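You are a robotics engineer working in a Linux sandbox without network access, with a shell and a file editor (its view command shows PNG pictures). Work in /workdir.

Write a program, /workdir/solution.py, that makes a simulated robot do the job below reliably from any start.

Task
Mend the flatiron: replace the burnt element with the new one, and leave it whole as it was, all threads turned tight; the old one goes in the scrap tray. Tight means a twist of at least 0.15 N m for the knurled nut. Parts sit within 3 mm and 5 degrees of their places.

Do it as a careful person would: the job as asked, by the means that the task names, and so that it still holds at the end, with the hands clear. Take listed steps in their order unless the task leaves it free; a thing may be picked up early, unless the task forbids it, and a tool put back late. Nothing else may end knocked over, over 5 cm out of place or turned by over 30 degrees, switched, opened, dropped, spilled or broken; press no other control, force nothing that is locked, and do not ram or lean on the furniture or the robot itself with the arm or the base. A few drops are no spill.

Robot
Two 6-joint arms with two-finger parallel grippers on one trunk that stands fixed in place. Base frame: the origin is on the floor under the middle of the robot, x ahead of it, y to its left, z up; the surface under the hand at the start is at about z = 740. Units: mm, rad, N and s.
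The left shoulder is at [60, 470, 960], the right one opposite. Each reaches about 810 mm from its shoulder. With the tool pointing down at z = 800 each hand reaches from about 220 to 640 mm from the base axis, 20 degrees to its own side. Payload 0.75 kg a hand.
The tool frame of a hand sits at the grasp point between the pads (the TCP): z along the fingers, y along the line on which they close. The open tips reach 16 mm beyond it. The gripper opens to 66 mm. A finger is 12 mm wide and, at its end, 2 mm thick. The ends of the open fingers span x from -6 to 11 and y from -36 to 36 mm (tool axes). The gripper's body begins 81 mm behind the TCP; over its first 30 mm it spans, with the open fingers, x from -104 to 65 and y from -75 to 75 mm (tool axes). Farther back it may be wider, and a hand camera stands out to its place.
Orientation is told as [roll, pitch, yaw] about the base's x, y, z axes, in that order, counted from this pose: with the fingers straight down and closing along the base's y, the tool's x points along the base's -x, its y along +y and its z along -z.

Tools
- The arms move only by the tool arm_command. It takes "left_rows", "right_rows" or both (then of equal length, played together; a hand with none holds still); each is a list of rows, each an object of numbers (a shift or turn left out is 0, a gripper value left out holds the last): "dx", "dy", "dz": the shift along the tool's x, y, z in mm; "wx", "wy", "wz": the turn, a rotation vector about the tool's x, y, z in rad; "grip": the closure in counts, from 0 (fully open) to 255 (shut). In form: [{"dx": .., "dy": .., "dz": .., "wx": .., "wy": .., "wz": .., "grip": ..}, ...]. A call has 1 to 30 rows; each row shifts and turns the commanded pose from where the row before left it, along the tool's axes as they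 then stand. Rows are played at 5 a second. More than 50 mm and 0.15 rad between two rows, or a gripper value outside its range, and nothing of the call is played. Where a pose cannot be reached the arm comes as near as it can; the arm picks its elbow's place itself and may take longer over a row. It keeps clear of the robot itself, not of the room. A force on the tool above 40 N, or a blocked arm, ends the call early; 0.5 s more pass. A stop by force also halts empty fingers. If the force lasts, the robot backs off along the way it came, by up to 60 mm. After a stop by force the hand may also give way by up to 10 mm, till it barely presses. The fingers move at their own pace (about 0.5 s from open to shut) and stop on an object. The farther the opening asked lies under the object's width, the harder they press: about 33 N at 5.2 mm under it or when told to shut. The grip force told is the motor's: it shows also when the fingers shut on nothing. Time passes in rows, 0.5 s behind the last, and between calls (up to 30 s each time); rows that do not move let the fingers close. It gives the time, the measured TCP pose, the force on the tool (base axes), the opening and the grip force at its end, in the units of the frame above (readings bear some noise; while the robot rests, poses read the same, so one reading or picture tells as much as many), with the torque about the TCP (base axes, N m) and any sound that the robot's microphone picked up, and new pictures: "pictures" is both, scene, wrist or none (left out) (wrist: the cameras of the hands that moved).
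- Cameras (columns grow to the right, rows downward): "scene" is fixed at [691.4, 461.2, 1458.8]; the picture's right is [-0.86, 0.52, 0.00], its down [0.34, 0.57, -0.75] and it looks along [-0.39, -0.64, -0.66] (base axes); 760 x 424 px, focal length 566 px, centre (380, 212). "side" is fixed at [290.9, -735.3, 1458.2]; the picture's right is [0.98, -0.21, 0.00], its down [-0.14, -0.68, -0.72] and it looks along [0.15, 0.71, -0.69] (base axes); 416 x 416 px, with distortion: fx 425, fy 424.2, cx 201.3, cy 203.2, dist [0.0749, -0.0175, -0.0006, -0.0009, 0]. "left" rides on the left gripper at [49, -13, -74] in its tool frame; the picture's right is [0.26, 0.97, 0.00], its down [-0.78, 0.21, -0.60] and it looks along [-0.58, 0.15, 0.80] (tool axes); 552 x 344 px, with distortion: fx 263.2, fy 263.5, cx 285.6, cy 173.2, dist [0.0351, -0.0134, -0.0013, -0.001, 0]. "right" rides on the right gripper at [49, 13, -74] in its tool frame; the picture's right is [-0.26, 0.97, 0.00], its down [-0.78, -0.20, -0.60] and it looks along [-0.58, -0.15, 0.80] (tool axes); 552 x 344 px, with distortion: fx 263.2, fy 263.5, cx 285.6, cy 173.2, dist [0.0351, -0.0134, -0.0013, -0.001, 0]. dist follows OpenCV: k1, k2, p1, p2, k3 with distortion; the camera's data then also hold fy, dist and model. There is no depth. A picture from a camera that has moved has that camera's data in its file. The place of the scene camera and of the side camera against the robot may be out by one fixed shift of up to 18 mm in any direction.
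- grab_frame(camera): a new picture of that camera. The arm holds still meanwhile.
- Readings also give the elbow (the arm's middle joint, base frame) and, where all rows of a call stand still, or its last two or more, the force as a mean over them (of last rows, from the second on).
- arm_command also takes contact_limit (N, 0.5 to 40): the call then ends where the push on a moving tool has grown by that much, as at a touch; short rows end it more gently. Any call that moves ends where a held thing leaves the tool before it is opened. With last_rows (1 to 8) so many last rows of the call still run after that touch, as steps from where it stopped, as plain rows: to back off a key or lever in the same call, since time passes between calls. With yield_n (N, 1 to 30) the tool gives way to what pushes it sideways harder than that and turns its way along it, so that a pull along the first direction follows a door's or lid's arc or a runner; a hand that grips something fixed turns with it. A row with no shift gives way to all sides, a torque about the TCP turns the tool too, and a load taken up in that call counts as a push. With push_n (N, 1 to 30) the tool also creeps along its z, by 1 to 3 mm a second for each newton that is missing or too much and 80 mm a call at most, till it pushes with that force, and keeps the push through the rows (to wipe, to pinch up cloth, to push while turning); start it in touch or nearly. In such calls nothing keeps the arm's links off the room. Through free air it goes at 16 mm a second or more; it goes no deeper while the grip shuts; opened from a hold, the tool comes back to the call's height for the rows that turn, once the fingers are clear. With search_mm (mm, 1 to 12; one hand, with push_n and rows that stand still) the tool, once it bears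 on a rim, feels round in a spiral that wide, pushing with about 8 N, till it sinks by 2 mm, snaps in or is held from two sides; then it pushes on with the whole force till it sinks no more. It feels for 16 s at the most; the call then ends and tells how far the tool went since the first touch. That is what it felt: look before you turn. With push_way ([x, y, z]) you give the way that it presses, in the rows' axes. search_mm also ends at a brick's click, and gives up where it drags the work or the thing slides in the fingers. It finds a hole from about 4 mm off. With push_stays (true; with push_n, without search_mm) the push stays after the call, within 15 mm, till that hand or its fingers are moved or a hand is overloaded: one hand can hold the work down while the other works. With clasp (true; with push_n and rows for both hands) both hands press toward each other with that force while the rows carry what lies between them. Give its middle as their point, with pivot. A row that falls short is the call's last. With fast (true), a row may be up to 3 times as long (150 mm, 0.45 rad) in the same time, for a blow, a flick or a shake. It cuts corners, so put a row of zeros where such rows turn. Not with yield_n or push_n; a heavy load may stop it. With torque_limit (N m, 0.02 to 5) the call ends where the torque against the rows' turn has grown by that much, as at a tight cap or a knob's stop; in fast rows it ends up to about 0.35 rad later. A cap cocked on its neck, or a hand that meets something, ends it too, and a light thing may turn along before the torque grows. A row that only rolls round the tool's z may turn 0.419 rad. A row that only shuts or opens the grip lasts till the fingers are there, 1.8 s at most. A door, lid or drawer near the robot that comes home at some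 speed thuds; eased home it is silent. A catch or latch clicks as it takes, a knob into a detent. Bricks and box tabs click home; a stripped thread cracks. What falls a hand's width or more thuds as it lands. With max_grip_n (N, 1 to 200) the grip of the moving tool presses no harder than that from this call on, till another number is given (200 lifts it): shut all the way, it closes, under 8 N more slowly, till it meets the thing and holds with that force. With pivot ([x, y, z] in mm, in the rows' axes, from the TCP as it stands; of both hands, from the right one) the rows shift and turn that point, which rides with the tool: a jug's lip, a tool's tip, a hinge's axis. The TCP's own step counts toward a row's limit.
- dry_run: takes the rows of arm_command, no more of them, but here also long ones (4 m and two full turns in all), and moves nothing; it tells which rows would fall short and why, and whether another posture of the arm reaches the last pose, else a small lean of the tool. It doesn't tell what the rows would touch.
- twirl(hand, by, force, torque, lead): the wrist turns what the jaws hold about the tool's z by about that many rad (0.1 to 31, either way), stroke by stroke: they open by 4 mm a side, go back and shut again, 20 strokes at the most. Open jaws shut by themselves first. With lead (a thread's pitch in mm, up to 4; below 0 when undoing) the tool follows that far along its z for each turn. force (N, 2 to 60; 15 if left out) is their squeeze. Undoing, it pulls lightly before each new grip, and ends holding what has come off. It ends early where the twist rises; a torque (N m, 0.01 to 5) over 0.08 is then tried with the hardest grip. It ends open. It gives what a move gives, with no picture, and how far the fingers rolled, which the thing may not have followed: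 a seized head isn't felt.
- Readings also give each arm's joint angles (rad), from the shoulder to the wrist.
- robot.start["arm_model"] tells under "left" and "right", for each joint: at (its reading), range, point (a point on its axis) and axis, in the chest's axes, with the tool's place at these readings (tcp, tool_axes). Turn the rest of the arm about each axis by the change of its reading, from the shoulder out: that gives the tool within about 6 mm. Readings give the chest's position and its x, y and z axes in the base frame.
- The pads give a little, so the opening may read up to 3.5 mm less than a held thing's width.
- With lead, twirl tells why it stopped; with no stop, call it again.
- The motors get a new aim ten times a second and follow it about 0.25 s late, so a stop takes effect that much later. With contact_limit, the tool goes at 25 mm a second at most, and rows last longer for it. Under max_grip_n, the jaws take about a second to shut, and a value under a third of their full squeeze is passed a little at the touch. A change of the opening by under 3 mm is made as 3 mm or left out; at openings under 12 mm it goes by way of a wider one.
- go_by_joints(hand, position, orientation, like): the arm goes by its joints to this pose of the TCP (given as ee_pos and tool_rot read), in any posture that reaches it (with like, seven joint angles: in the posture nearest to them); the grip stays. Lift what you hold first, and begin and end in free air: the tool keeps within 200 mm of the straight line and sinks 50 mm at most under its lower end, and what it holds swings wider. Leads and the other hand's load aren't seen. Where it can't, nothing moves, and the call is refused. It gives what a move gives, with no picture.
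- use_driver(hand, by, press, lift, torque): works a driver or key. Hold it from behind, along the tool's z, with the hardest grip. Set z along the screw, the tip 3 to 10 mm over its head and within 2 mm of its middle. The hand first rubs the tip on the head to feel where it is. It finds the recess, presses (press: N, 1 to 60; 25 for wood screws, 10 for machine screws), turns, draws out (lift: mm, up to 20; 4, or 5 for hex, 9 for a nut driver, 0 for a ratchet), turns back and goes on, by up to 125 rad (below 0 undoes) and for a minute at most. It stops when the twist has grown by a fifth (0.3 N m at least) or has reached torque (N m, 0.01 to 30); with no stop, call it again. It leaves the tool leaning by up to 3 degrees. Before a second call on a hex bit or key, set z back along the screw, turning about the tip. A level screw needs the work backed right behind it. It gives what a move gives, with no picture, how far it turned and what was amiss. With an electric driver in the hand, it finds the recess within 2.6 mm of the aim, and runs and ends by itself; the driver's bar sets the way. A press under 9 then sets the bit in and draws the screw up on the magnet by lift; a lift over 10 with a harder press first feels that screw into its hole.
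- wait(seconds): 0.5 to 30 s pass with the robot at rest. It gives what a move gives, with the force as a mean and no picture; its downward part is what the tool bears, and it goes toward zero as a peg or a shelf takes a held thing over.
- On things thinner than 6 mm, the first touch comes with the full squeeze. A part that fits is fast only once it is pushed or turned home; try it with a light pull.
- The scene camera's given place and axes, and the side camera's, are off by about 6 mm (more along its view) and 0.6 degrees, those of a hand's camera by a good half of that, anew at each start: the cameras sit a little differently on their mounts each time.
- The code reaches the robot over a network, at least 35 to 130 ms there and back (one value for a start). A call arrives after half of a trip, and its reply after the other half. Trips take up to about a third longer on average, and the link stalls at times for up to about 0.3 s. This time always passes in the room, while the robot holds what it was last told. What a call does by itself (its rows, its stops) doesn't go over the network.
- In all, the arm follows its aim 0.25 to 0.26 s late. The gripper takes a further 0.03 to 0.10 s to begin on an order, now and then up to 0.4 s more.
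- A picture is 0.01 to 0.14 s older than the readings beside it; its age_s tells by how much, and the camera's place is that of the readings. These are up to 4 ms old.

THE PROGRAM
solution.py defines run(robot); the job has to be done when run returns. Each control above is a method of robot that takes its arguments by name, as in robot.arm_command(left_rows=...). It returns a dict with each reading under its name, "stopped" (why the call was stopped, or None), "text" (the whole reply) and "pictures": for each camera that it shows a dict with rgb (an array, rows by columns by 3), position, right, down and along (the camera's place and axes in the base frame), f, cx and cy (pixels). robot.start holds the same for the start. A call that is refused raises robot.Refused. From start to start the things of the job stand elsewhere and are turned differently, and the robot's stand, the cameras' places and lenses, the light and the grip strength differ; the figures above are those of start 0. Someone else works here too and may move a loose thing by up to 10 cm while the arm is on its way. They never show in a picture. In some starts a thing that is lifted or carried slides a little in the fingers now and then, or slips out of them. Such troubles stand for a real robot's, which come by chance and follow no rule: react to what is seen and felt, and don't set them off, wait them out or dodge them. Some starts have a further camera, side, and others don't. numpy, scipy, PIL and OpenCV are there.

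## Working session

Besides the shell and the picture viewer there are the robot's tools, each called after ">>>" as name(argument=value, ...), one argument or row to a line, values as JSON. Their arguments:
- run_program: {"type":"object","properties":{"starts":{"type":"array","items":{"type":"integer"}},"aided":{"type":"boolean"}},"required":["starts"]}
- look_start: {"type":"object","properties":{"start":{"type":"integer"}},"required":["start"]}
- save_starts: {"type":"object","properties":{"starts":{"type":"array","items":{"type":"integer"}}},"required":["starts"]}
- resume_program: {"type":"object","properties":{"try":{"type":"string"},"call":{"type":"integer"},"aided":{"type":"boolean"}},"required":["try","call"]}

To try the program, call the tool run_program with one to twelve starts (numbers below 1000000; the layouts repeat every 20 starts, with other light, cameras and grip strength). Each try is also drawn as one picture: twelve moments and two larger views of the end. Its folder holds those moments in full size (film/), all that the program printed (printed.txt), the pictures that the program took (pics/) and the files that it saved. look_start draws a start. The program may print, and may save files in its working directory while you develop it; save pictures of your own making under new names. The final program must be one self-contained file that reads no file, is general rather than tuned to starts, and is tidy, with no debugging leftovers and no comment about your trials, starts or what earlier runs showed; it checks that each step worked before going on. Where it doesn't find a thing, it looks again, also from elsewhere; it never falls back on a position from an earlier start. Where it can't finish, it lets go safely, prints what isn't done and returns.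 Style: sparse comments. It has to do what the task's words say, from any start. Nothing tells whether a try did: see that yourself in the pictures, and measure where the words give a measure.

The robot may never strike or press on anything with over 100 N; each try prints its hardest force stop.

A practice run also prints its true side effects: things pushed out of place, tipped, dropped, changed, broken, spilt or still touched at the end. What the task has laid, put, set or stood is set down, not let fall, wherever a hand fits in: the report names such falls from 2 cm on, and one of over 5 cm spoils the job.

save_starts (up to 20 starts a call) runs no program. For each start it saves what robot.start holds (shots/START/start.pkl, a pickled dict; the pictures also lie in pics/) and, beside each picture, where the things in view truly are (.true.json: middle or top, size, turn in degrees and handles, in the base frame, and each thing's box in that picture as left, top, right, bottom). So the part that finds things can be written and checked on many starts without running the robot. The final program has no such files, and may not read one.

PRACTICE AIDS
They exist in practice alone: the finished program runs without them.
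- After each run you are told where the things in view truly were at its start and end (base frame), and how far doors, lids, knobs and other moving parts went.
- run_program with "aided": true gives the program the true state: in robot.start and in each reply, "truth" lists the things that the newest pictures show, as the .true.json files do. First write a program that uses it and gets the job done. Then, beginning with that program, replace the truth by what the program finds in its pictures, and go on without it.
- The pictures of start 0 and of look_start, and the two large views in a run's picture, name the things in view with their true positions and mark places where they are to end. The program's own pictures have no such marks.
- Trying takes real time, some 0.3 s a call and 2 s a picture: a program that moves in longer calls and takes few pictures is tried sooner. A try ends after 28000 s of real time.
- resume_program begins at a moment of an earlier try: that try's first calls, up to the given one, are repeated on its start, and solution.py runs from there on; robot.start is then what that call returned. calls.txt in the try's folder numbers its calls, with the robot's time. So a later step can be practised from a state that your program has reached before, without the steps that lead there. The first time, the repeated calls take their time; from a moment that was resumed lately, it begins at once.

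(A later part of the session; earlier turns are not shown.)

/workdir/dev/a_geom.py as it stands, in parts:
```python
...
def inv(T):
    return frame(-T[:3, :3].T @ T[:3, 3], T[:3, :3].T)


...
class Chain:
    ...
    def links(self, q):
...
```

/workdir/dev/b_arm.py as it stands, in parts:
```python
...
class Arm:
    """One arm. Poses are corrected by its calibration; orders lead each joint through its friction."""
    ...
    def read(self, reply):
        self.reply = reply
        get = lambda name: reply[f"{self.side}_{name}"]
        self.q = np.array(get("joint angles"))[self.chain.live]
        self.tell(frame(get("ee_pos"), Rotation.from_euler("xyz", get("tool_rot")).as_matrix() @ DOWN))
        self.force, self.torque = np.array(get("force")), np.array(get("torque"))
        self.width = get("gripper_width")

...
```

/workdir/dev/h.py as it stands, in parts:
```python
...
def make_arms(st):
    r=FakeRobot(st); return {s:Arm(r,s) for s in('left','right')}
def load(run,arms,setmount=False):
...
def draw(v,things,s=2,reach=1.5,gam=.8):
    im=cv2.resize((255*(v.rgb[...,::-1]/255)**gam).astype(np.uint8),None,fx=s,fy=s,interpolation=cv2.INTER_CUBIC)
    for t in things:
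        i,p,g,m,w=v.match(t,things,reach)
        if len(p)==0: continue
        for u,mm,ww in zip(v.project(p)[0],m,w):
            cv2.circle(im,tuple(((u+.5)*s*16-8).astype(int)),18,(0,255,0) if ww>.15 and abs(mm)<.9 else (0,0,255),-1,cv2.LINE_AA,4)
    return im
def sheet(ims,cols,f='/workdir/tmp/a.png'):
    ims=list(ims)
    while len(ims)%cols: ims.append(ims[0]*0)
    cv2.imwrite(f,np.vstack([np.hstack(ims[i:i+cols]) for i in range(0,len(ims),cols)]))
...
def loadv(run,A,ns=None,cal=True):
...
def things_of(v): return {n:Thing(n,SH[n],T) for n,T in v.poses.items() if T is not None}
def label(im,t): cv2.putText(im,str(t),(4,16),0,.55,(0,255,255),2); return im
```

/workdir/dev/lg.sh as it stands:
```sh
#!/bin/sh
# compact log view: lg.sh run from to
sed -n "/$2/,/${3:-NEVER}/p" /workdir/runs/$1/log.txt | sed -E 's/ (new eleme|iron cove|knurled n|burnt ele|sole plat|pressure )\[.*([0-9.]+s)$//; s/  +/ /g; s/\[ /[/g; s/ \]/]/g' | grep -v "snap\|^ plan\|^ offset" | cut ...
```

```bash
cd /workdir && for s in 200 203 205 207 212 215; do echo "== $s"; sed -n '1,/checkpoint 0/p' runs/025_start$s/log.txt | grep "search" | sed -E 's/  +/ /g; s/moved.*\] //' | cut -c1-140; python3 - <<E
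import pickle,numpy as np,math
ck=pickle.load(open('/workdir/runs/025_start$s/ck_0.pkl','rb'))
print({n[:5]:(t['pose'][:3,3].round(1).tolist(),round(math.degrees(math.atan2(t['pose'][1,0],t['pose'][0,0])),1)) for n,t in ck['things'].items() if n in('board','scrap tray','cover','new element')}, ck['job']['lane'][0])
E
done
```

```text
== 200
 search cover [26, 28, 30, 32] True [ 361.87 -120.74 762.19 -0.19 0.41 -89.41] 0.62 moved None 16.1s
 search board [34, 36, 39, 42] True [420.86 -94.18 752.08 0.14 -0.4 -89.39] 0.66 10.8s
 search new element [34, 36, 39, 42] True [359.45 117.24 761.2 -0.58 -0.69 -89.31] 0.71 moved None 26.5s
 search scrap tray [34, 36, 39, 42] True [ 425.11 -336.15 752.89 -0.58 0.19 0.52] 0.68 moved None 21.5s
{'scrap': ([425.1, -336.2, 752.9], 0.5), 'new e': ([360.0, 117.7, 762.5], -89.6), 'cover': ([361.7, -121.3, 762.6], -89.6), 'board': ([420.8, -93.6, 753.1], -89.6)} [(30, 74, 0)]
== 203
 search cover [26, 28, 30, 32] False None 0 moved None 9.7s
 search cover [26, 28, 30, 32] False None 0 moved None 10.8s
 search cover [26, 28, 30, 32] False None 0 moved None 10.8s
 search cover [58, 60, 62, 64] True [361.84 -31.73 761.33 0.29 -0.34 -90.66] 0.72 moved None 10.7s
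 search board [66, 68, 71, 73] True [422.89 -7.56 754.74 -0.31 0.03 -90.76] 0.64 4.8s
 search new element [66, 68, 71, 73] True [365.36 209.09 762.15 0.05 0.6 -90.84] 0.78 moved None 9.9s
 search scrap tray [66, 68, 71, 73] True [ 420.48 -249.68 749.96 0.16 0.37 -0.75] 0.58 moved None 7.9s
{'scrap': ([420.5, -249.7, 750.0], -0.8), 'new e': ([364.6, 207.8, 764.4], -90.8), 'cover': ([361.1, -31.6, 764.4], -90.8), 'board': ([422.4, -6.2, 756.9], -90.7)} [(-198, 74, 0)]
== 205
 search cover [26, 28, 30, 32] True [454.25 -22.58 758.51 0.37 -0.03 -90.06] 0.8 moved None 17.2s
 search board [34, 36, 39, 41] True [512.15 -10.84 748.7 0.71 -0.13 -89.96] 0.55 5.8s
 search new element [34, 36, 39, 41] True [453.88 217.57 758.4 0.29 0.06 -89.83] 0.86 moved None 11.4s
 search scrap tray [34, 36, 39, 41] False None 0 moved None 26.4s
 search scrap tray [47, 50, 52, 54] True [ 515.65 -241.62 744.75 0.21 -0.14 0.6 ] 0.82 moved None 33.9s
{'scrap': ([515.6, -241.6, 744.7], 0.6), 'new e': ([453.5, 216.3, 758.6], -89.8), 'cover': ([454.3, -23.1, 758.7], -89.9), 'board': ([512.4, -8.2, 749.0], -89.9)} [(-198, 74, 0)]
== 207
 search cover [26, 28, 30, 32] True [353.77 26.43 760.93 -0.73 0.02 -89.92] 0.65 moved None 19.0s
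 search board [34, 36, 39, 41] True [413.53 46.58 750.55 -0.6 -0.14 -90.02] 0.65 5.3s
 search new element [34, 36, 39, 41] True [353.24 265. 760.42 0.13 1.34 -90.22] 0.66 moved None 28.0s
 search scrap tray [34, 36, 39, 41] False None 0 moved None 25.1s
 search scrap tray [47, 50, 52, 54] True [ 414.04 -192.9 748.48 -0.35 -0.25 0.09] 0.89 moved None 33.0s
{'scrap': ([414.0, -192.9, 748.5], 0.1), 'new e': ([353.6, 265.3, 762.2], -89.9), 'cover': ([353.8, 25.9, 762.2], -90.0), 'board': ([413.3, 46.9, 753.0], -90.0)} [(30, 74, 0)]
== 212
 search cover [26, 28, 30, 32] True [ 461.39 -123.2 766.36 1.32 0.11 -89.72] 0.66 moved None 21.0s
 search board [34, 36, 39, 41] True [518.57 -97.51 758.1 1.5 -0.33 -89.79] 0.54 12.2s
 search new element [34, 36, 39, 41] True [459.84 116.23 766.82 0.53 0.14 -89.7 ] 0.85 moved None 29.9s
 search scrap tray [34, 36, 39, 41] True [ 523.54 -338.96 756.86 -0.17 -0.05 0.05] 0.7 moved None 23.3s
{'scrap': ([523.5, -339.0, 756.9], 0.1), 'new e': ([458.8, 116.0, 763.5], -89.8), 'cover': ([459.4, -122.8, 763.8], -89.9), 'board': ([517.8, -97.9, 754.6], -89.8)} [(30, 74, 0)]
== 215
 search cover [26, 28, 30, 32] True [409.48 -77.94 763.75 0.22 -0.26 -90.79] 0.78 moved None 10.8s
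 search board [34, 36, 39, 41] True [468.79 -52.44 754.6 0.82 -0.15 -90.66] 0.63 15.0s
 search new element [34, 36, 39, 41] True [412.5 162.04 763.55 0.24 -0.02 -90.55] 0.91 moved None 27.2s
 search scrap tray [34, 36, 39, 41] True [ 468.59 -296. 752.96 -0.38 -0.03 -0.42] 0.7 moved None 18.1s
{'scrap': ([468.6, -296.0, 753.0], -0.4), 'new e': ([411.9, 161.5, 762.9], -90.7), 'cover': ([408.7, -78.0, 763.1], -90.7), 'board': ([468.5, -51.9, 753.8], -90.7)} [(30, 74, 0)]
```

```bash
cd /workdir && for s in 200 203 205 207 212 215; do echo "== $s"; grep "^  refit\|^  search" runs/025_start$s/log.txt | sed -n '5,$p' | sed -E 's/^  refit \[([0-9]+)[^]]*\] (True|False) ([a-z]+) ?[a-z]* ([0-9.]+\/[0-9]+).*/\1:\3 \4/; s/^  search ([a-z]+)[a-z ]*\[([0-9]+).*\] ([0-9.]+) moved.*/S\2:\1 \3/' | head -62 | tr '\n' ';' | sed 's/;/; /g; s/ 0\./ ./g'; echo; done
```

```text
== 200
S45:cover .92; 51:cover .85/135; 82:front .56/34; 86:front .88/34; S96:cover .93; 102:cover 1.00/52; 143:rear .59/34; 147:rear .74/35; S155:cover .89; 160:cover 1.00/127; 168:cover .92/57; 172:cover .67/57; S182:pressure .96; 188:pressure .85/114; 197:pressure .83/59; 201:pressure .38/59; S210:pressure .38; S214:pressure .38; 
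== 203
S66:board .64; S66:new .78; S66:scrap .58; S76:cover .91; 82:cover .90/137; 108:front .67/32; 112:front .69/33; S120:cover .93; 126:cover .95/151; 162:rear .68/35; 166:rear .77/34; S175:cover .9; 180:cover .98/122; 188:cover .91/63; 192:cover .62/63; S203:pressure .94; 209:pressure .87/120; 217:pressure .85/61; 221:pressure .78/65; S229:burnt .93; 235:burnt .93/152; 241:burnt .87/99; 245:burnt .57/99; 246:scrap .60/20; S256:new .79; 262:new .89/242; 268:new .78/168; 277:new .70/623; 289:new .74/374; 293:new .81/466; S298:pressure .82; 304:pressure .76/127; 310:pressure .89/64; 319:pressure .80/415; 330:pressure .81/238; 334:pressure .90/345; S339:cover .89; 345:cover .99/119; 353:cover .58/70; 363:cover .78/486; 382:cover .84/487; 395:cover .91/264; 399:cover .92/350; S403:front .91; 409:front .80/40; 415:front .55/32; 419:front .73/33; 420:cover .87/81; S436:cover .88; 442:cover .85/142; S485:rear .9; 492:rear .85/40; 499:rear .85/34; 503:rear .71/34; 504:cover .92/88; S521:cover .9; 527:cover .94/155; 
== 205
S47:scrap .82; S56:cover .9; 62:cover .89/139; 94:front .61/36; 98:front .73/35; S107:cover .91; 113:cover .90/157; 161:rear .71/34; 165:rear .83/35; S175:cover .92; 180:cover .94/84; 190:cover .08/37; S200:cover .08; S209:cover .72; 222:cover .67/72; 231:cover .09/85; S241:cover .76; 247:cover .79/75; 253:cover .10/82; S264:cover .1; S272:cover .74; 284:cover .76/66; S296:cover .78; 302:cover .65/64; 310:cover .75/67; 314:cover .75/60; S329:cover .82; 334:cover .95/110; 340:cover .18/61; S348:cover .79; 353:cover .83/110; 363:cover .55/59; 365:cover .56/61; 
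== 207
S47:scrap .89; S56:cover .91; 62:cover .88/141; 89:front .68/31; 93:front .81/31; S101:cover .95; 107:cover .95/155; 138:rear .71/35; 142:rear .71/33; S150:cover .98; 155:cover .95/91; 161:cover .08/54; S171:cover .98; 177:cover 1.00/90; 184:cover .04/50; S192:cover .87; 198:cover .76/91; 207:cover .66/58; 210:cover .86/58; S220:pressure .94; 226:pressure .91/116; 234:pressure .65/70; 238:pressure .71/73; S248:burnt .94; 254:burnt .97/150; 264:burnt .85/93; 268:burnt .68/94; 269:scrap .63/19; S279:new .99; 285:new .94/227; 291:new .79/153; 300:new .82/538; 308:new .83/358; 312:new .81/460; S318:pressure .99; 324:pressure .89/120; 332:pressure .64/72; 340:pressure .85/408; 351:pressure .72/233; 355:pressure .89/328; S361:cover .96; 367:cover .79/81; 374:cover .06/25; S381:cover .93; 387:cover .81/72; 397:cover .01/30; S405:cover .93; 411:cover .90/52; 420:cover .00/31; S430:cover .96; 436:cover 1.00/106; 445:cover .61/61; 454:cover .75/467; 465:cover .94/258; 469:cover .94/338; S474:cover .95; 479:cover .98/125; 489:cover .94/68; 498:cover .74/466; 506:cover .91/259; 510:cover .95/353; S516:cover .95; 
== 212
S45:cover .84; 51:cover .83/139; 82:front .63/32; 86:front .79/33; S94:cover .85; 100:cover .95/60; 147:rear .48/35; 151:rear .88/34; S161:cover .88; 166:cover .85/60; S177:cover .82; 182:cover .89/64; S191:cover .83; 196:cover .90/61; S207:cover .82; 212:cover .85/62; S222:cover .81; 227:cover .93/61; S236:cover .87; 241:cover .90/60; S251:cover .84; 256:cover .84/57; 
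== 215
S44:cover .92; 50:cover .87/139; 81:front .67/33; 85:front .64/33; S93:cover .96; 99:cover .94/54; 183:rear .22/33; S193:rear .74; 199:rear .98/40; 207:rear .97/34; 211:rear .91/34; S219:cover .95; 224:cover .98/109; 234:cover .16/62; S244:cover .16; S252:cover .7; 264:cover .84/50; S276:cover .82; 282:cover .63/94; 289:cover .00/37; S297:cover .83; 303:cover .65/102; 312:cover .05/35; S320:cover .77; 326:cover .91/47; 334:cover .02/48; S342:cover .8; 348:cover .62/100; 356:cover .02/36; S364:cover .79; 370:cover .68/69; 379:cover .00/38; 
```

```bash
cd /workdir && W=200 dev/lg.sh 025_start215 "step 2" "step 3" | grep -v "strokes\|^#.* 2[0-9]r \|^#.* 30r " | sed -n '8,75p'; grep strokes runs/025_start215/log.txt | tail -16 | cut -c1-150
```

```text
#97 1149s t=290.9 2r r p [412.7 3.9 856.7] e [2.1 2.4 -2.4] [-0. -0.2 -0.1] F [-6.8 -8.7 -1.] T [0.1 -0.08 0.01] w 65.5 0.1 
#98 1150s t=292.1 1r r p [412.4 3.4 851.1] e [1.8 1.9 -8.] [-0.3 0.1 -0.3] F [4.7 7.2 1.2] T [-0.08 0.09 -0.01] w 31.7 0.1 
 refit [99] True cover 0.94/54 [-1.41 0.47 9.71 -0.09 0.22 0.01]
#100 1153s t=293.4 3r r p [412.6 3.4 835.1] e [1.6 0.5 -0.8] [-0.2 -0. -0.3] F [6.3 8.7 -0.7] T [-0.07 0.06 -0.03] w 31.7 0.0 
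#101 1155s t=294.5 3r r p [411.6 4. 819.2] e [0.6 1.1 -0.7] [0.3 0.1 0.] F [7.7 10.7 -1.1] T [-0.12 0.03 -0.01] w 31.7 0.0 
#102 1156s t=295.3 1r r p [411.6 4. 819.2] e [0.6 1.1 -0.7] [0.3 0.1 0.] F [6.8 11.1 -1.8] T [-0.13 0. -0.03] w 31.7 0.1 
#103 1157s t=296.3 2r r p [411.4 4.1 819.1] e [0.4 1.2 5.2] [0.4 0.1 0.1] F [1.4 -0.3 -2.2] T [-0.02 0.03 -0.01] w 31.7 0.1 
#104 1160s t=297.2 2r r p [411.5 2.8 810.] e [0.5 -0.1 -3.8] [-0.4 0.2 0.1] F [-6.8 -8.6 2.7] T [0.1 -0.11 0.] w 31.7 0.1 
#105 1165s t=298.3 2r r p [411.3 4.9 812.5] e [0.3 2. -1.3] [0.1 0.3 -0.1] F [7.2 9.7 -2.4] T [-0.12 0.07 0.] w 31.7 0.1 
#106 1167s t=299.1 1r r p [413.8 8. 819.] e [2.8 5. 5.1] [0.8 -0.3 -0.1] F [-6.9 -9.8 0.3] T [0.14 -0.02 0.01] w 31.7 0.1 
#108 1235s t=309.4 1r r p [412.5 8.9 817.5] e [1.5 6. 3.6] [0.5 0. -0.2] F [-6.4 -8.2 -0.4] T [0.11 -0.08 0.01] w 29.9 0.3 
#109 1239s t=310.4 2r r p [413.5 3.6 813.2] e [2.5 0.7 -1.2] [0. 0.3 -0.3] F [8. 11.2 -1.4] T [-0.06 0.08 -0.05] w 29.9 0.1 
#110 1241s t=311.4 2r r p [411.7 3.9 812.8] e [0.7 0.9 -1.6] [-0.3 -0.1 0.1] F [8. 10.8 -1.3] T [-0.1 0.14 0.01] w 29.9 0.1 
#111 1242s t=312.3 2r r p [411.8 3.9 813.3] e [0.8 0.9 -1.1] [-0.3 -0.1 0.2] F [6.6 8.7 -2.1] T [-0.05 0.05 0.] w 29.9 0.2 
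#112 1244s t=313.1 1r r p [413.2 6.8 820.4] e [2.2 3.8 6.] [0.5 -0.5 0.2] F [-5.5 -8.6 -0.1] T [0.09 -0.06 0.03] w 29.9 0.0 
#114 1308s t=322.3 1r r p [412.8 8.7 819.2] e [1.8 5.8 4.8] [0.5 -0.6 0.3] F [3.4 4.4 1.1] T [-0.07 0.11 -0.03] w 29.9 0.0 
#115 1310s t=323.2 2r r p [411.1 4.2 812.2] e [0.1 1.3 -2.7] [0. -0. 0.2] F [5.8 10.7 -1.7] T [-0.13 0.04 -0.01] w 29.9 0.1 
#116 1311s t=324.2 2r r p [411.6 2.6 812.1] e [0.6 -0.3 -2.7] [-0.3 0.1 -0.1] F [-0.8 -1.2 -2.] T [0.13 0. 0.01] w 29.9 0.1 
#117 1313s t=325.2 2r r p [411.1 3.8 813.2] e [0.1 0.9 -1.7] [0.3 0.2 -0.] F [2. 2.7 -2.2] T [0.03 -0.07 0.] w 29.9 0.0 
#118 1314s t=325.9 1r r p [412. 4.7 813.9] e [1. 1.8 -1.] [0.4 0. -0.] F [-5. -6. -0.8] T [0.13 -0.09 -0.02] w 29.9 0.0 
#120 1383s t=336.2 1r r p [412.8 8.6 819.1] e [1.8 5.6 4.2] [1.1 -0.3 -0.] F [3.3 3.8 0.9] T [-0.07 0.09 0.] w 29.5 0.2 
#121 1384s t=337.2 2r r p [411.7 3.6 813.3] e [0.7 0.6 -2.1] [-0.2 -0.2 0.1] F [8.5 11.3 -2.1] T [-0.07 0.07 0.02] w 29.5 0.1 
#122 1386s t=338.2 2r r p [411.7 3.6 813.3] e [0.7 0.6 -2.1] [-0.2 -0.2 0.1] F [6.5 8.2 -1.3] T [-0.06 0.1 0.] w 29.5 0.1 
#123 1387s t=339.1 2r r p [412.4 3.3 813.7] e [1.4 0.3 -1.7] [0.2 -0.1 -0.1] F [7.1 10.2 -1.5] T [-0.09 0. 0.02] w 29.5 0.2 
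#124 1388s t=339.9 1r r p [412.5 4.3 816.1] e [1.5 1.4 0.7] [0.4 -0. -0.] F [-4.7 -5.8 -0.8] T [-0.02 -0.05 -0.04] w 29.5 0.2 
#126 1449s t=349.0 1r r p [412. 7.3 816.9] e [1. 4.4 1.5] [0.8 -0.5 -0.1] F [4. 6. 1.3] T [-0.08 0.09 0.] w 30.6 0.1 
#127 1451s t=349.9 2r r p [410.7 5.3 816.7] e [-0.3 2.4 0.8] [0.2 -0. -0.1] F [4.1 5.7 -1.7] T [0.1 -0.04 -0.04] w 30.6 0.0 
#128 1453s t=350.9 2r r p [412.9 3.5 816.6] e [1.9 0.6 0.7] [0.1 -0. -0.2] F [5.3 7.5 -2.] T [0.06 -0.04 -0.02] w 30.6 0.0 
#129 1454s t=351.9 2r r p [412.3 2.9 814.9] e [1.3 -0. -1.] [0. 0.1 0.1] F [5.8 7.3 -2.2] T [-0.07 0.06 0.] w 30.6 0.0 
#130 1455s t=352.7 1r r p [414.7 5.6 821.2] e [3.7 2.6 5.3] [0.6 -0.5 0.1] F [-6.8 -9.2 -0.1] T [0.14 -0.1 -0.03] w 30.6 0.1 
#132 1508s t=362.3 1r r p [412.1 7.7 820.5] e [1.1 4.7 4.6] [0.8 -0.4 0.3] F [3.4 4.2 1.3] T [-0.07 0.11 0.01] w 29.5 0.0 
#133 1509s t=363.2 2r r p [413. 4.7 820.1] e [2. 1.7 3.8] [0.4 -0.3 0.1] F [0.8 1.9 -0.9] T [0.1 -0.04 0.01] w 29.5 0.1 
#134 1511s t=364.2 2r r p [412.3 4.7 816.9] e [1.3 1.8 0.6] [0.5 -0.2 -0.1] F [7.4 10.8 -1.6] T [-0.1 0.04 -0.01] w 29.5 0.1 
#135 1512s t=365.2 2r r p [411.4 3.6 815.3] e [0.4 0.7 -1.1] [0.2 0.1 -0.1] F [6.6 10.9 -1.] T [-0.07 0.11 -0.03] w 29.5 0.0 
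#136 1513s t=366.0 1r r p [413.5 5.9 821.3] e [2.5 2.9 4.9] [0.7 -0.4 -0.1] F [-6.2 -7.9 0.9] T [0.12 -0.05 0.03] w 29.5 0.1 
#138 1566s t=377.2 1r r p [410.3 6.9 819.1] e [-0.7 4. 2.8] [0.5 -0.1 -0.1] F [-5.8 -7.4 -1.6] T [0.16 -0.02 -0.03] w 29.5 0.1 
#139 1567s t=378.1 2r r p [411.5 4.4 816.1] e [0.5 1.5 -0.8] [0.2 -0. -0.] F [5.6 7.7 -1.6] T [0.04 0. -0.01] w 29.5 0.0 
#140 1569s t=379.1 2r r p [411.9 4. 816.2] e [0.9 1.1 -0.7] [0.2 -0. -0.] F [2.7 4.3 -2.2] T [0.11 -0.01 -0.01] w 29.5 0.0 
#141 1570s t=380.1 2r r p [411.9 4. 816.2] e [0.9 1.1 -0.7] [0.2 -0. -0.] F [2.4 4.2 -1.5] T [0.09 -0.05 0.] w 29.5 0.0 
#142 1572s t=380.8 1r r p [413.5 5.8 820.2] e [2.5 2.8 3.3] [0.6 -0.4 0.] F [-5. -7.5 1.2] T [0.08 0.01 0.] w 29.5 0.0 
#144 1621s t=390.9 1r r p [410.4 6.9 821.1] e [-0.6 4. 4.2] [0.4 -0.3 0.] F [-4.4 -7.2 -0.2] T [0.01 0.04 -0.03] w 29.5 0.1 
#145 1622s t=391.8 2r r p [411.3 4.5 818.3] e [0.3 1.6 1.] [0.1 -0.2 0.1] F [5.4 7.8 -1.9] T [0.03 -0.01 0.] w 29.5 0.0 
#146 1624s t=392.8 2r r p [411.3 4.5 818.3] e [0.3 1.6 1.] [0.1 -0.2 0.1] F [5.2 7.4 -0.2] T [0.01 0.02 0.] w 29.5 0.1 
#147 1625s t=393.8 2r r p [413.1 3.8 818.3] e [2.1 0.9 0.9] [0.4 0.1 0.1] F [5.8 8.8 -0.8] T [-0.11 0.02 -0.02] w 29.5 0.0 
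#148 1627s t=394.5 1r r p [414.3 5.8 824.] e [3.3 2.8 6.6] [0.8 -0.4 0.2] F [-6.1 -8.9 -0.8] T [0.13 -0.06 0.02] w 29.9 0.7 
#150 1670s t=403.6 1r r p [414.1 7.8 824.3] e [3.1 4.9 6.9] [0.9 -0.3 0.3] F [2.3 3.3 0.8] T [-0.1 0.08 -0.02] w 29.5 0.1 
#151 1671s t=404.6 2r r p [412.5 4.1 817.1] e [1.5 1.2 -0.8] [0. 0.1 0.1] F [7.4 9.6 -2.6] T [-0.06 0.07 0.02] w 29.5 0.0 
#152 1673s t=405.6 2r r p [412.6 4.1 817.1] e [1.6 1.2 -0.7] [0. 0.2 -0.2] F [5.1 4.1 -1.9] T [0.11 -0.02 -0.01] w 29.5 0.0 
#153 1674s t=406.5 2r r p [412.6 4.1 817.1] e [1.6 1.2 -0.8] [0. 0.1 -0.3] F [6.4 7.7 -1.5] T [0.06 0.02 0.03] w 29.5 0.1 
#154 1675s t=407.3 1r r p [413.4 4.7 818.4] e [2.4 1.8 0.6] [0.2 -0.2 -0.3] F [-5.1 -6.1 -0.8] T [0.1 -0.03 0.01] w 29.5 0.0 
#156 1717s t=417.3 1r r p [411.6 8. 821.3] e [0.6 5. 3.4] [0.4 -0.5 -0.1] F [-1.6 -2.6 0.5] T [0.03 0.04 -0.03] w 29.5 0.0 
#157 1718s t=418.3 2r r p [412.9 3.5 816.1] e [1.9 0.6 -2.3] [-0. 0.1 0.3] F [6.1 9.3 -2.] T [-0.1 -0.03 -0.02] w 29.5 0.0 
#158 1719s t=419.2 2r r p [410.1 5.4 818.7] e [-0.9 2.4 0.3] [-0. -0.4 0.1] F [-1.6 -2.7 -1.9] T [0.1 -0.07 0.] w 29.5 0.2 
#159 1721s t=420.2 2r r p [410.4 5.1 819.3] e [-0.6 2.2 1.] [0.1 -0.2 0.2] F [-0.9 -0.7 -1.1] T [0.02 -0.03 0.01] w 29.5 0.1 
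#160 1722s t=421.0 1r r p [412.8 7.6 825.2] e [1.8 4.7 6.8] [0.8 -0.8 0.2] F [-6. -8.7 -0.9] T [0.12 -0.05 -0.02] w 29.5 0.1 
#162 1769s t=431.8 1r r p [411.3 7.4 822.5] e [0.3 4.5 4.1] [0.5 -0.4 0.2] F [-2.7 -4.2 -0.3] T [0.04 0. -0.02] w 29.9 0.0 
#163 1770s t=432.8 2r r p [412.8 4.8 819.7] e [1.8 1.8 0.9] [0.2 -0.3 0.] F [4.9 6.4 -1.5] T [-0.01 0.03 0.] w 29.9 0.1 
#164 1772s t=433.8 2r r p [412.8 4.8 819.7] e [1.8 1.8 0.9] [0.2 -0.3 -0.1] F [5.5 7.3 -0.9] T [-0.04 0.07 0.02] w 29.9 0.0 
#165 1773s t=434.7 2r r p [412.1 4.9 818.3] e [1.1 2. -0.6] [0.3 -0.1 0.] F [5.7 10.6 -0.8] T [-0.08 0.03 0.01] w 29.9 0.1 
#166 1774s t=435.5 1r r p [413.1 5.8 819.6] e [2.1 2.8 0.7] [0.5 -0.4 0.] F [-4.3 -7. -1.1] T [0.13 -0.03 0.03] w 29.9 0.1 
#168 1840s t=446.4 1r r p [412.5 8. 821.5] e [1.5 5.1 2.7] [0.5 -0.2 -0.2] F [0.2 0. 0.4] T [-0.04 0.1 0.02] w 29.5 0.1 
#169 1841s t=447.3 2r r p [412. 5.3 818.6] e [1. 2.4 -0.8] [0.2 -0.1 -0.1] F [7. 11. -2.6] T [0.07 0. -0.01] w 29.5 0.0 
#170 1843s t=448.3 2r r p [412.3 4.1 818.4] e [1.3 1.2 -1.] [0. -0. -0.2] F [8.1 11.2 -1.] T [-0.03 0.02 0.02] w 29.5 0.1 
#171 1844s t=449.3 2r r p [412.2 3.9 818.4] e [1.2 1. -1.] [0. -0. -0.2] F [1.6 2.4 -2.3] T [0.1 -0.03 0.] w 29.5 0.0 
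#172 1846s t=450.0 1r r p [414.2 6.3 824.9] e [3.2 3.3 5.5] [0.6 -0.5 -0.2] F [-6.6 -8.3 0.4] T [0.09 -0.03 0.] w 29.5 0.0 
#174 1904s t=460.9 1r r p [411.8 6.3 818.4] e [0.8 3.4 -1.] [-0.1 -0.1 -0.2] F [-2.1 -2.2 -0.6] T [-0.06 0.06 0.02] w 29.9 0.0 
#175 1905s t=461.9 2r r p [411.9 5. 817.4] e [0.9 2.1 -2.5] [-0.1 -0.1 -0.2] F [5.6 7.9 -2.6] T [0.12 -0.07 0.01] w 29.9 0.1 
#176 1907s t=462.8 2r r p [412.9 3.4 817.6] e [1.9 0.5 -2.2] [0.1 0.2 0.4] F [3.4 5.1 -2.5] T [0.09 -0.1 0.03] w 29.9 0.1 
  strokes 0.03 undone 5.5 lag6 0.6 [([409.0, -151.0, 807.0], 168.0), ([411.0, 4.0, 802.0], -90.0)] 43.3s
  strokes 0.02 undone 6.0 lag6 0.3 [([409.0, -151.0, 808.0], -9.0), ([411.0, 4.0, 802.0], -90.0)] 47.7s
  strokes 0.02 undone 6.5 lag6 0.6 [([409.0, -151.0, 808.0], -162.0), ([411.0, 4.0, 802.0], -90.0)] 46.7s
  strokes 0.02 undone 0.5 lag6 0.5 [([341.0, -163.0, 760.0], -162.0), ([410.0, 4.0, 802.0], 104.0)] 75.4s
  strokes 0.08 undone 1.0 lag6 0.7 [([341.0, -163.0, 760.0], -162.0), ([410.0, 4.0, 803.0], -92.0)] 73.9s
  strokes 0.05 undone 1.5 lag6 0.8 [([341.0, -163.0, 760.0], -162.0), ([410.0, 4.0, 803.0], 69.0)] 74.0s
  strokes 0.02 undone 2.0 lag6 0.3 [([341.0, -163.0, 760.0], -162.0), ([411.0, 4.0, 804.0], -122.0)] 65.0s
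  strokes 0.06 undone 2.5 lag6 0.7 [([341.0, -163.0, 760.0], -162.0), ([410.0, 4.0, 804.0], 68.0)] 60.4s
  strokes 0.04 undone 3.0 lag6 0.4 [([341.0, -163.0, 760.0], -162.0), ([409.0, 4.0, 805.0], -111.0)] 58.7s
  strokes 0.01 undone 3.5 lag6 0.5 [([341.0, -163.0, 760.0], -162.0), ([409.0, 4.0, 805.0], 66.0)] 55.5s
  strokes 0.02 undone 4.0 lag6 0.4 [([341.0, -163.0, 760.0], -162.0), ([411.0, 4.0, 805.0], -155.0)] 48.7s
  strokes 0.07 undone 4.5 lag6 0.4 [([341.0, -163.0, 760.0], -162.0), ([410.0, 4.0, 806.0], 25.0)] 47.9s
  strokes 0.04 undone 5.0 lag6 0.4 [([341.0, -163.0, 760.0], -162.0), ([411.0, 4.0, 806.0], -144.0)] 50.5s
  strokes 0.04 undone 5.5 lag6 0.4 [([341.0, -163.0, 760.0], -162.0), ([410.0, 4.0, 807.0], 25.0)] 71.1s
  strokes 0.04 undone 6.0 lag6 0.4 [([342.0, -163.0, 760.0], -162.0), ([411.0, 4.0, 807.0], -156.0)] 63.5s
  strokes -0.02 undone 6.5 lag6 0.2 [([342.0, -163.0, 760.0], -162.0), ([411.0, 6.0, 815.0], 23.0)] 60.0s
```

```bash
cd /workdir && cat > tmp/v1.py <<'E'
exec(open('/workdir/dev/h.py').read())
ims=[]
for st,n in ((215,183),(212,147),(200,82),(200,201),(200,210),(200,212)):
    A=make_arms(st); v=loadv(f'025_start{st}',A,[n])[0]; T=things_of(v)
    ims.append(label(draw(v,[t for k,t in T.items() if k not in('board','sole','burnt element')],s=1.3),f'{st} {n}'))
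sheet(ims,2)
E
python3 tmp/v1.py
```

```text
(no output)
```

View /workdir/tmp/a.png

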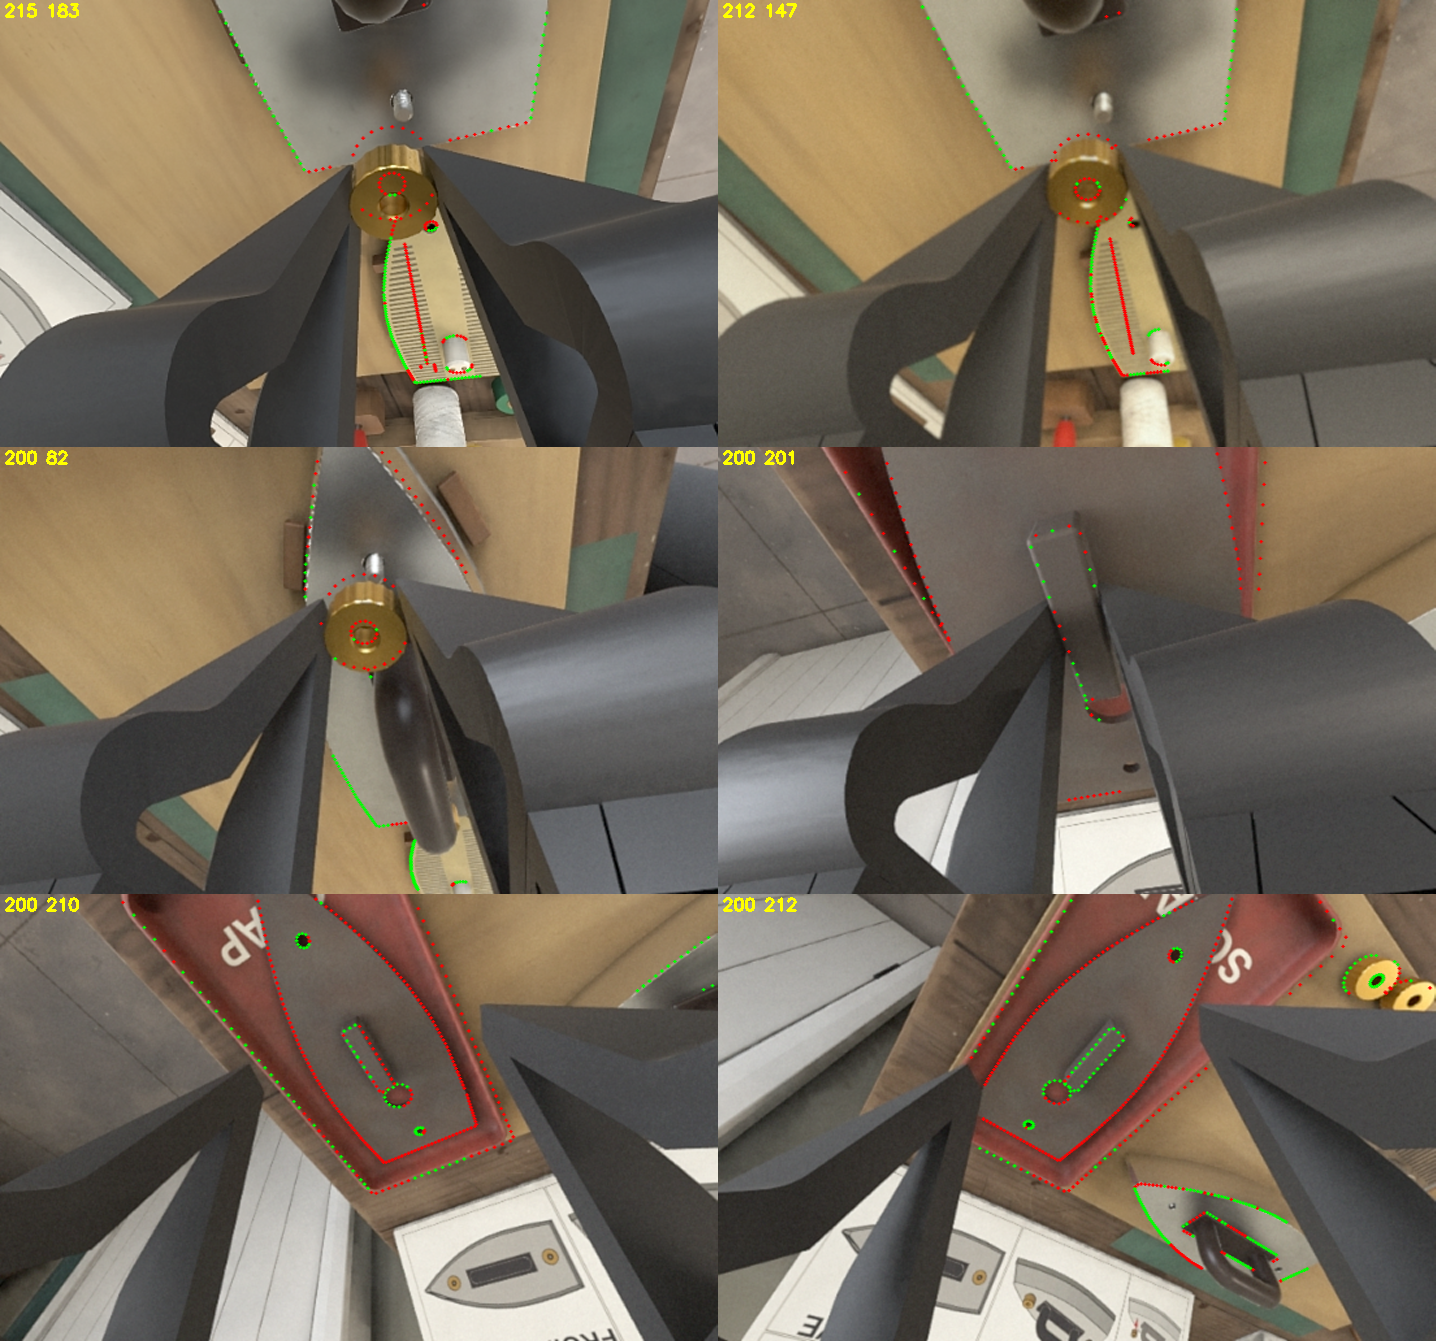

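```bash
cd /workdir && cat dev/jt.py; python3 - <<'E'
import numpy as np
np.set_printoptions(precision=2,suppress=True,linewidth=200)
D=np.loadtxt('/workdir/runs/025_start215/joints.txt')
for r in D[(D[:,0]>=100)&(D[:,0]<=136)]:
    q0,o0,w,o,q=np.degrees(r[4:34]).reshape(5,6)
    print(int(r[0]),'q0',q0[:3],'lag0',(q0-o0)[:5],'want',(w-q0)[:3],'moved',(q-q0)[:3],'lag',(q-o)[:5])
E
```

```text
import numpy as np,sys
np.set_printoptions(precision=2,suppress=True,linewidth=200)
D=np.loadtxt(f'/workdir/runs/{sys.argv[1]}/joints.txt')
for d in D:
    if len(sys.argv)>2 and not int(sys.argv[2])<=d[0]<=int(sys.argv[3]): continue
    q0,o0,w,o,q=d[4:34].reshape(5,6)
    print(int(d[0]),'LR'[int(d[1])],int(d[2]),d[3],'q',q[:3],'dorder',np.degrees(o-o0),'lag',np.degrees(q-o),'F',d[34:37])
100 q0 [54.93 60.59 30.39] lag0 [ 0.22  2.68 -2.95 -0.04  1.47] want [ 0.07 -0.78  4.44] moved [0.01 0.12 2.82] lag [-0.2   2.98 -2.51 -0.08  1.32]
101 q0 [54.94 60.71 33.21] lag0 [-0.2   2.98 -2.51 -0.08  1.32] want [ 0.   -0.13  3.24] moved [-0.    0.11  2.84] lag [-0.2   2.94 -1.84 -0.08  1.05]
103 q0 [54.93 60.82 36.05] lag0 [-0.2   2.94 -1.84 -0.08  1.05] want [0.07 0.   0.88] moved [ 0.01 -0.09  0.19] lag [-0.25  2.85 -2.14  0.23  1.61]
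104 q0 [54.94 60.73 36.24] lag0 [-0.25  2.85 -2.14  0.23  1.61] want [0.   0.16 0.69] moved [ 0.03  1.11 -0.46] lag [-0.22  1.55 -2.6  -0.04  1.73]
105 q0 [54.97 61.84 35.78] lag0 [-0.22  1.55 -2.6  -0.04  1.73] want [ 0.   -0.95  1.15] moved [ 0.02 -0.03 -0.43] lag [-0.2   3.63 -3.03  0.11  1.8 ]
109 q0 [55.12 62.67 32.71] lag0 [ 0.14  2.5  -3.58  0.07  2.34] want [-0.11 -1.81  4.19] moved [-0.36 -0.58  1.99] lag [ 0.02  3.93 -3.65  0.28  2.24]
110 q0 [54.75 62.09 34.7 ] lag0 [ 0.02  3.93 -3.65  0.28  2.24] want [ 0.25 -1.23  2.2 ] moved [ 0.34 -0.4   0.87] lag [-0.15  3.53 -2.78 -0.04  1.75]
111 q0 [55.09 61.68 35.57] lag0 [-0.15  3.53 -2.78 -0.04  1.75] want [-0.09 -0.83  1.33] moved [-0.01 -0.01 -0.08] lag [ 0.15  3.52 -2.86 -0.2   1.84]
115 q0 [55.25 61.98 33.75] lag0 [ 0.15  1.96 -2.67  0.01  1.51] want [-0.25 -1.16  3.11] moved [-0.19 -0.58  2.48] lag [ 0.2   3.28 -2.08 -0.15  1.12]
116 q0 [55.07 61.41 36.23] lag0 [ 0.2   3.28 -2.08 -0.15  1.12] want [ 0.   -0.58  0.63] moved [-0.1   0.03 -0.04] lag [ 0.1   3.31 -2.12  0.11  1.45]
117 q0 [54.97 61.44 36.18] lag0 [ 0.1   3.31 -2.12  0.11  1.45] want [ 0.   -0.61  0.67] moved [-0.03 -0.31  0.41] lag [ 0.07  3.   -1.72  0.06  0.98]
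121 q0 [55.06 61.42 34.89] lag0 [ 0.13  1.94 -2.64  0.11  1.37] want [ 0.   -0.62  1.93] moved [0.02 0.01 1.1 ] lag [ 0.15  3.32 -2.28 -0.05  1.28]
122 q0 [55.08 61.42 35.99] lag0 [ 0.15  3.32 -2.28 -0.05  1.28] want [-0.08 -0.62  0.83] moved [0. 0. 0.] lag [ 0.26  3.32 -2.28 -0.27  1.37]
123 q0 [55.08 61.42 35.99] lag0 [ 0.26  3.32 -2.28 -0.27  1.37] want [-0.08 -0.62  0.83] moved [-0.19 -0.42  0.75] lag [ 0.13  2.91 -1.53 -0.14  0.73]
127 q0 [55.14 61.15 35.83] lag0 [ 0.25  1.8  -1.84 -0.06  0.95] want [-0.14 -0.38  0.95] moved [-0.02  0.02 -0.01] lag [ 0.27  3.1  -2.4   0.09  1.24]
128 q0 [55.12 61.17 35.83] lag0 [ 0.27  3.1  -2.4   0.09  1.24] want [-0.12 -0.4   0.95] moved [-0.25  0.06 -0.1 ] lag [ 0.12  3.16 -2.5   0.13  1.27]
129 q0 [54.87 61.23 35.73] lag0 [ 0.12  3.16 -2.5   0.13  1.27] want [ 0.13 -0.46  1.05] moved [ 0.   -0.04  0.41] lag [-0.3   3.12 -2.09  0.16  1.36]
133 q0 [55.15 61.08 35.29] lag0 [ 0.21  1.54 -1.78  0.01  1.01] want [-0.14 -0.34  1.45] moved [-0.19 -0.13  0.33] lag [ 0.1   2.91 -2.58  0.07  1.54]
134 q0 [54.96 60.95 35.61] lag0 [ 0.1   2.91 -2.58  0.07  1.54] want [ 0.   -0.21  1.13] moved [-0.01  0.01  0.59] lag [ 0.09  2.91 -1.98 -0.12  0.95]
135 q0 [54.95 60.96 36.21] lag0 [ 0.09  2.91 -1.98 -0.12  0.95] want [ 0.   -0.21  0.53] moved [-0.01 -0.04  0.4 ] lag [ 0.08  2.87 -1.58 -0.06  0.71]
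```

```bash
cd /workdir && cat > tmp/kf.py <<'E'
exec(open('/workdir/dev/h.py').read())
MID=np.array([400,0,900.])
def jac(a,q):
    T,axes,points=a.chain.links(q); return np.r_[np.cross(axes,MID-points).T,axes.T]
for st in (200,203,205,207,212,215):
    A=list(make_arms(st).values()); D=np.loadtxt(f'/workdir/runs/025_start{st}/joints.txt')
    for k,a in enumerate(A):
        H=[];y=[];jj=[]
        for d in D[(D[:,1]==k)&(D[:,2]==1)&(D[:,3]==0)]:
            q0,o0,w,o,q=d[4:34].reshape(5,6); Ji=np.linalg.inv(jac(a,o))
            for j in range(6):
                if abs(q[j]-q0[j])>np.radians(.4) and abs(o[j]-o0[j])>np.radians(.4) and (q[j]-q0[j])*(o[j]-o0[j])>0 and abs(o[j]-o0[j])<np.radians(12):
                    h=np.zeros(18); h[6*int(q[j]>q0[j])+j]=1; h[12:]=Ji[j]; H.append(h); y.append(q[j]-o[j]); jj.append(j)
        H=np.array(H);y=np.array(y);jj=np.array(jj)
        sig=np.r_[np.radians([.3]*12),[10]*3,np.radians([1]*3)]; p0=np.r_[Arm.TRAIL.ravel(),np.zeros(6)]
        out=[]
        for n in(12,18):
            h=H[:,:n]; x=p0[:n]+np.linalg.solve(h.T@h/np.radians(.25)**2+np.diag(sig[:n]**-2),h.T@(y-h@p0[:n])/np.radians(.25)**2); r=np.degrees(y-h@x)
            out.append(np.array([r[jj==j].std() for j in range(6)]))
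        print(st,a.side[0],len(y),*out,'X',(x[12:]*([1]*3+[57.3]*3)).round(1),'\n      ',np.degrees(x[:6]),np.degrees(x[6:12]))
E
python3 tmp/kf.py
```

```text
200 l 22 [0.16 0.25 0.28 0.1  0.34 0.  ] [0.17 0.26 0.21 0.03 0.31 0.  ] X [ 0.7 -1.6  1.1 -0.4 -0.2 -0.2] 
       [ 0.05  0.97 -0.1   0.29  0.06  0.08] [-0.02  0.23 -0.01  0.17  0.17 -0.1 ]
200 r 187 [0.14 0.3  0.49 0.12 0.37 0.24] [0.14 0.25 0.31 0.1  0.27 0.23] X [ 3.2  3.   3.9  0.3 -0.5  0.3] 
       [0.06 1.26 1.02 0.23 0.19 0.18] [-0.04  0.12  0.27  0.19 -0.02  0.15]
203 l 267 [0.15 0.37 0.32 0.19 0.29 0.22] [0.16 0.32 0.25 0.18 0.24 0.23] X [ 2.1 -1.7  1.6 -0.1 -0.4  0. ] 
       [ 0.06  1.65  0.74  0.43  0.24 -0.07] [-0.07 -0.01  0.08  0.24 -0.04 -0.11]
203 r 299 [0.12 0.52 0.47 0.2  0.39 0.19] [0.11 0.49 0.32 0.17 0.26 0.2 ] X [ 2.6  2.6 -0.1  0.2 -0.4 -0.1] 
       [ 0.08  1.2   0.85  0.44  0.23 -0.12] [-0.1  -0.23  0.35  0.18 -0.03 -0.25]
205 l 326 [0.13 0.59 0.64 0.41 0.4  0.43] [0.12 0.57 0.57 0.36 0.31 0.4 ] X [-0.  -2.1 -0.9 -0.3  0.   0.1] 
       [0.07 1.41 0.54 0.1  0.37 0.13] [-0.07 -0.04 -0.   -0.06  0.11 -0.05]
205 r 91 [0.12 0.42 0.4  0.18 0.35 0.16] [0.11 0.41 0.38 0.18 0.3  0.12] X [ 0.2  1.5 -1.7  0.   0.2  0.1] 
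       [0.09 1.52 0.52 0.23 0.28 0.06] [-0.07 -0.03 -0.04  0.04  0.2  -0.23]
207 l 471 [0.12 0.37 0.41 0.17 0.29 0.19] [0.1  0.3  0.33 0.14 0.26 0.19] X [ 1.4 -2.8  2.2 -0.1 -0.2 -0.1] 
       [ 0.09  1.85  0.98  0.15 -0.03  0.11] [-0.08  0.29  0.29  0.05 -0.34 -0.16]
207 r 161 [0.11 0.79 0.89 0.24 0.48 0.23] [0.13 0.61 0.31 0.18 0.28 0.25] X [ 3.   3.5  5.1  0.6 -0.5 -0.3] 
       [ 0.03  1.23  1.04  0.43  0.41 -0.21] [-0.07  0.18  0.35  0.19 -0.02 -0.51]
212 l 24 [0.04 0.45 0.41 0.23 0.57 0.15] [0.05 0.48 0.45 0.18 0.46 0.17] X [ 0.5 -1.3  4.3 -0.5 -0.2  0.1] 
       [ 0.11  1.2   0.13  0.1   0.38 -0.03] [-0.11  0.11 -0.12  0.09  0.11  0.26]
212 r 310 [0.13 0.26 0.47 0.15 0.3  0.26] [0.13 0.17 0.29 0.14 0.23 0.22] X [ 1.2  1.9  0.3  0.1  0.1 -0.1] 
       [ 0.07  1.41  0.83  0.16  0.04 -0.11] [-0.08 -0.08 -0.05 -0.01 -0.16 -0.24]
215 l 29 [0.15 0.38 0.41 0.12 0.64 0.  ] [0.15 0.31 0.24 0.1  0.31 0.  ] X [ 0.7 -3.1  2.4 -0.6 -0.2 -0.1] 
       [ 0.12  0.95  0.32  0.24  0.42 -0.04] [-0.1   0.1  -0.05 -0.01  0.69 -0.1 ]
215 r 396 [0.11 0.67 0.86 0.24 0.46 0.24] [0.1  0.57 0.45 0.24 0.29 0.26] X [ 2.3  3.4  2.   0.5 -0.1 -0.3] 
       [ 0.12  1.66  1.09 -0.02  0.32 -0.3 ] [-0.14  0.11  0.15 -0.22  0.09 -0.45]
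```

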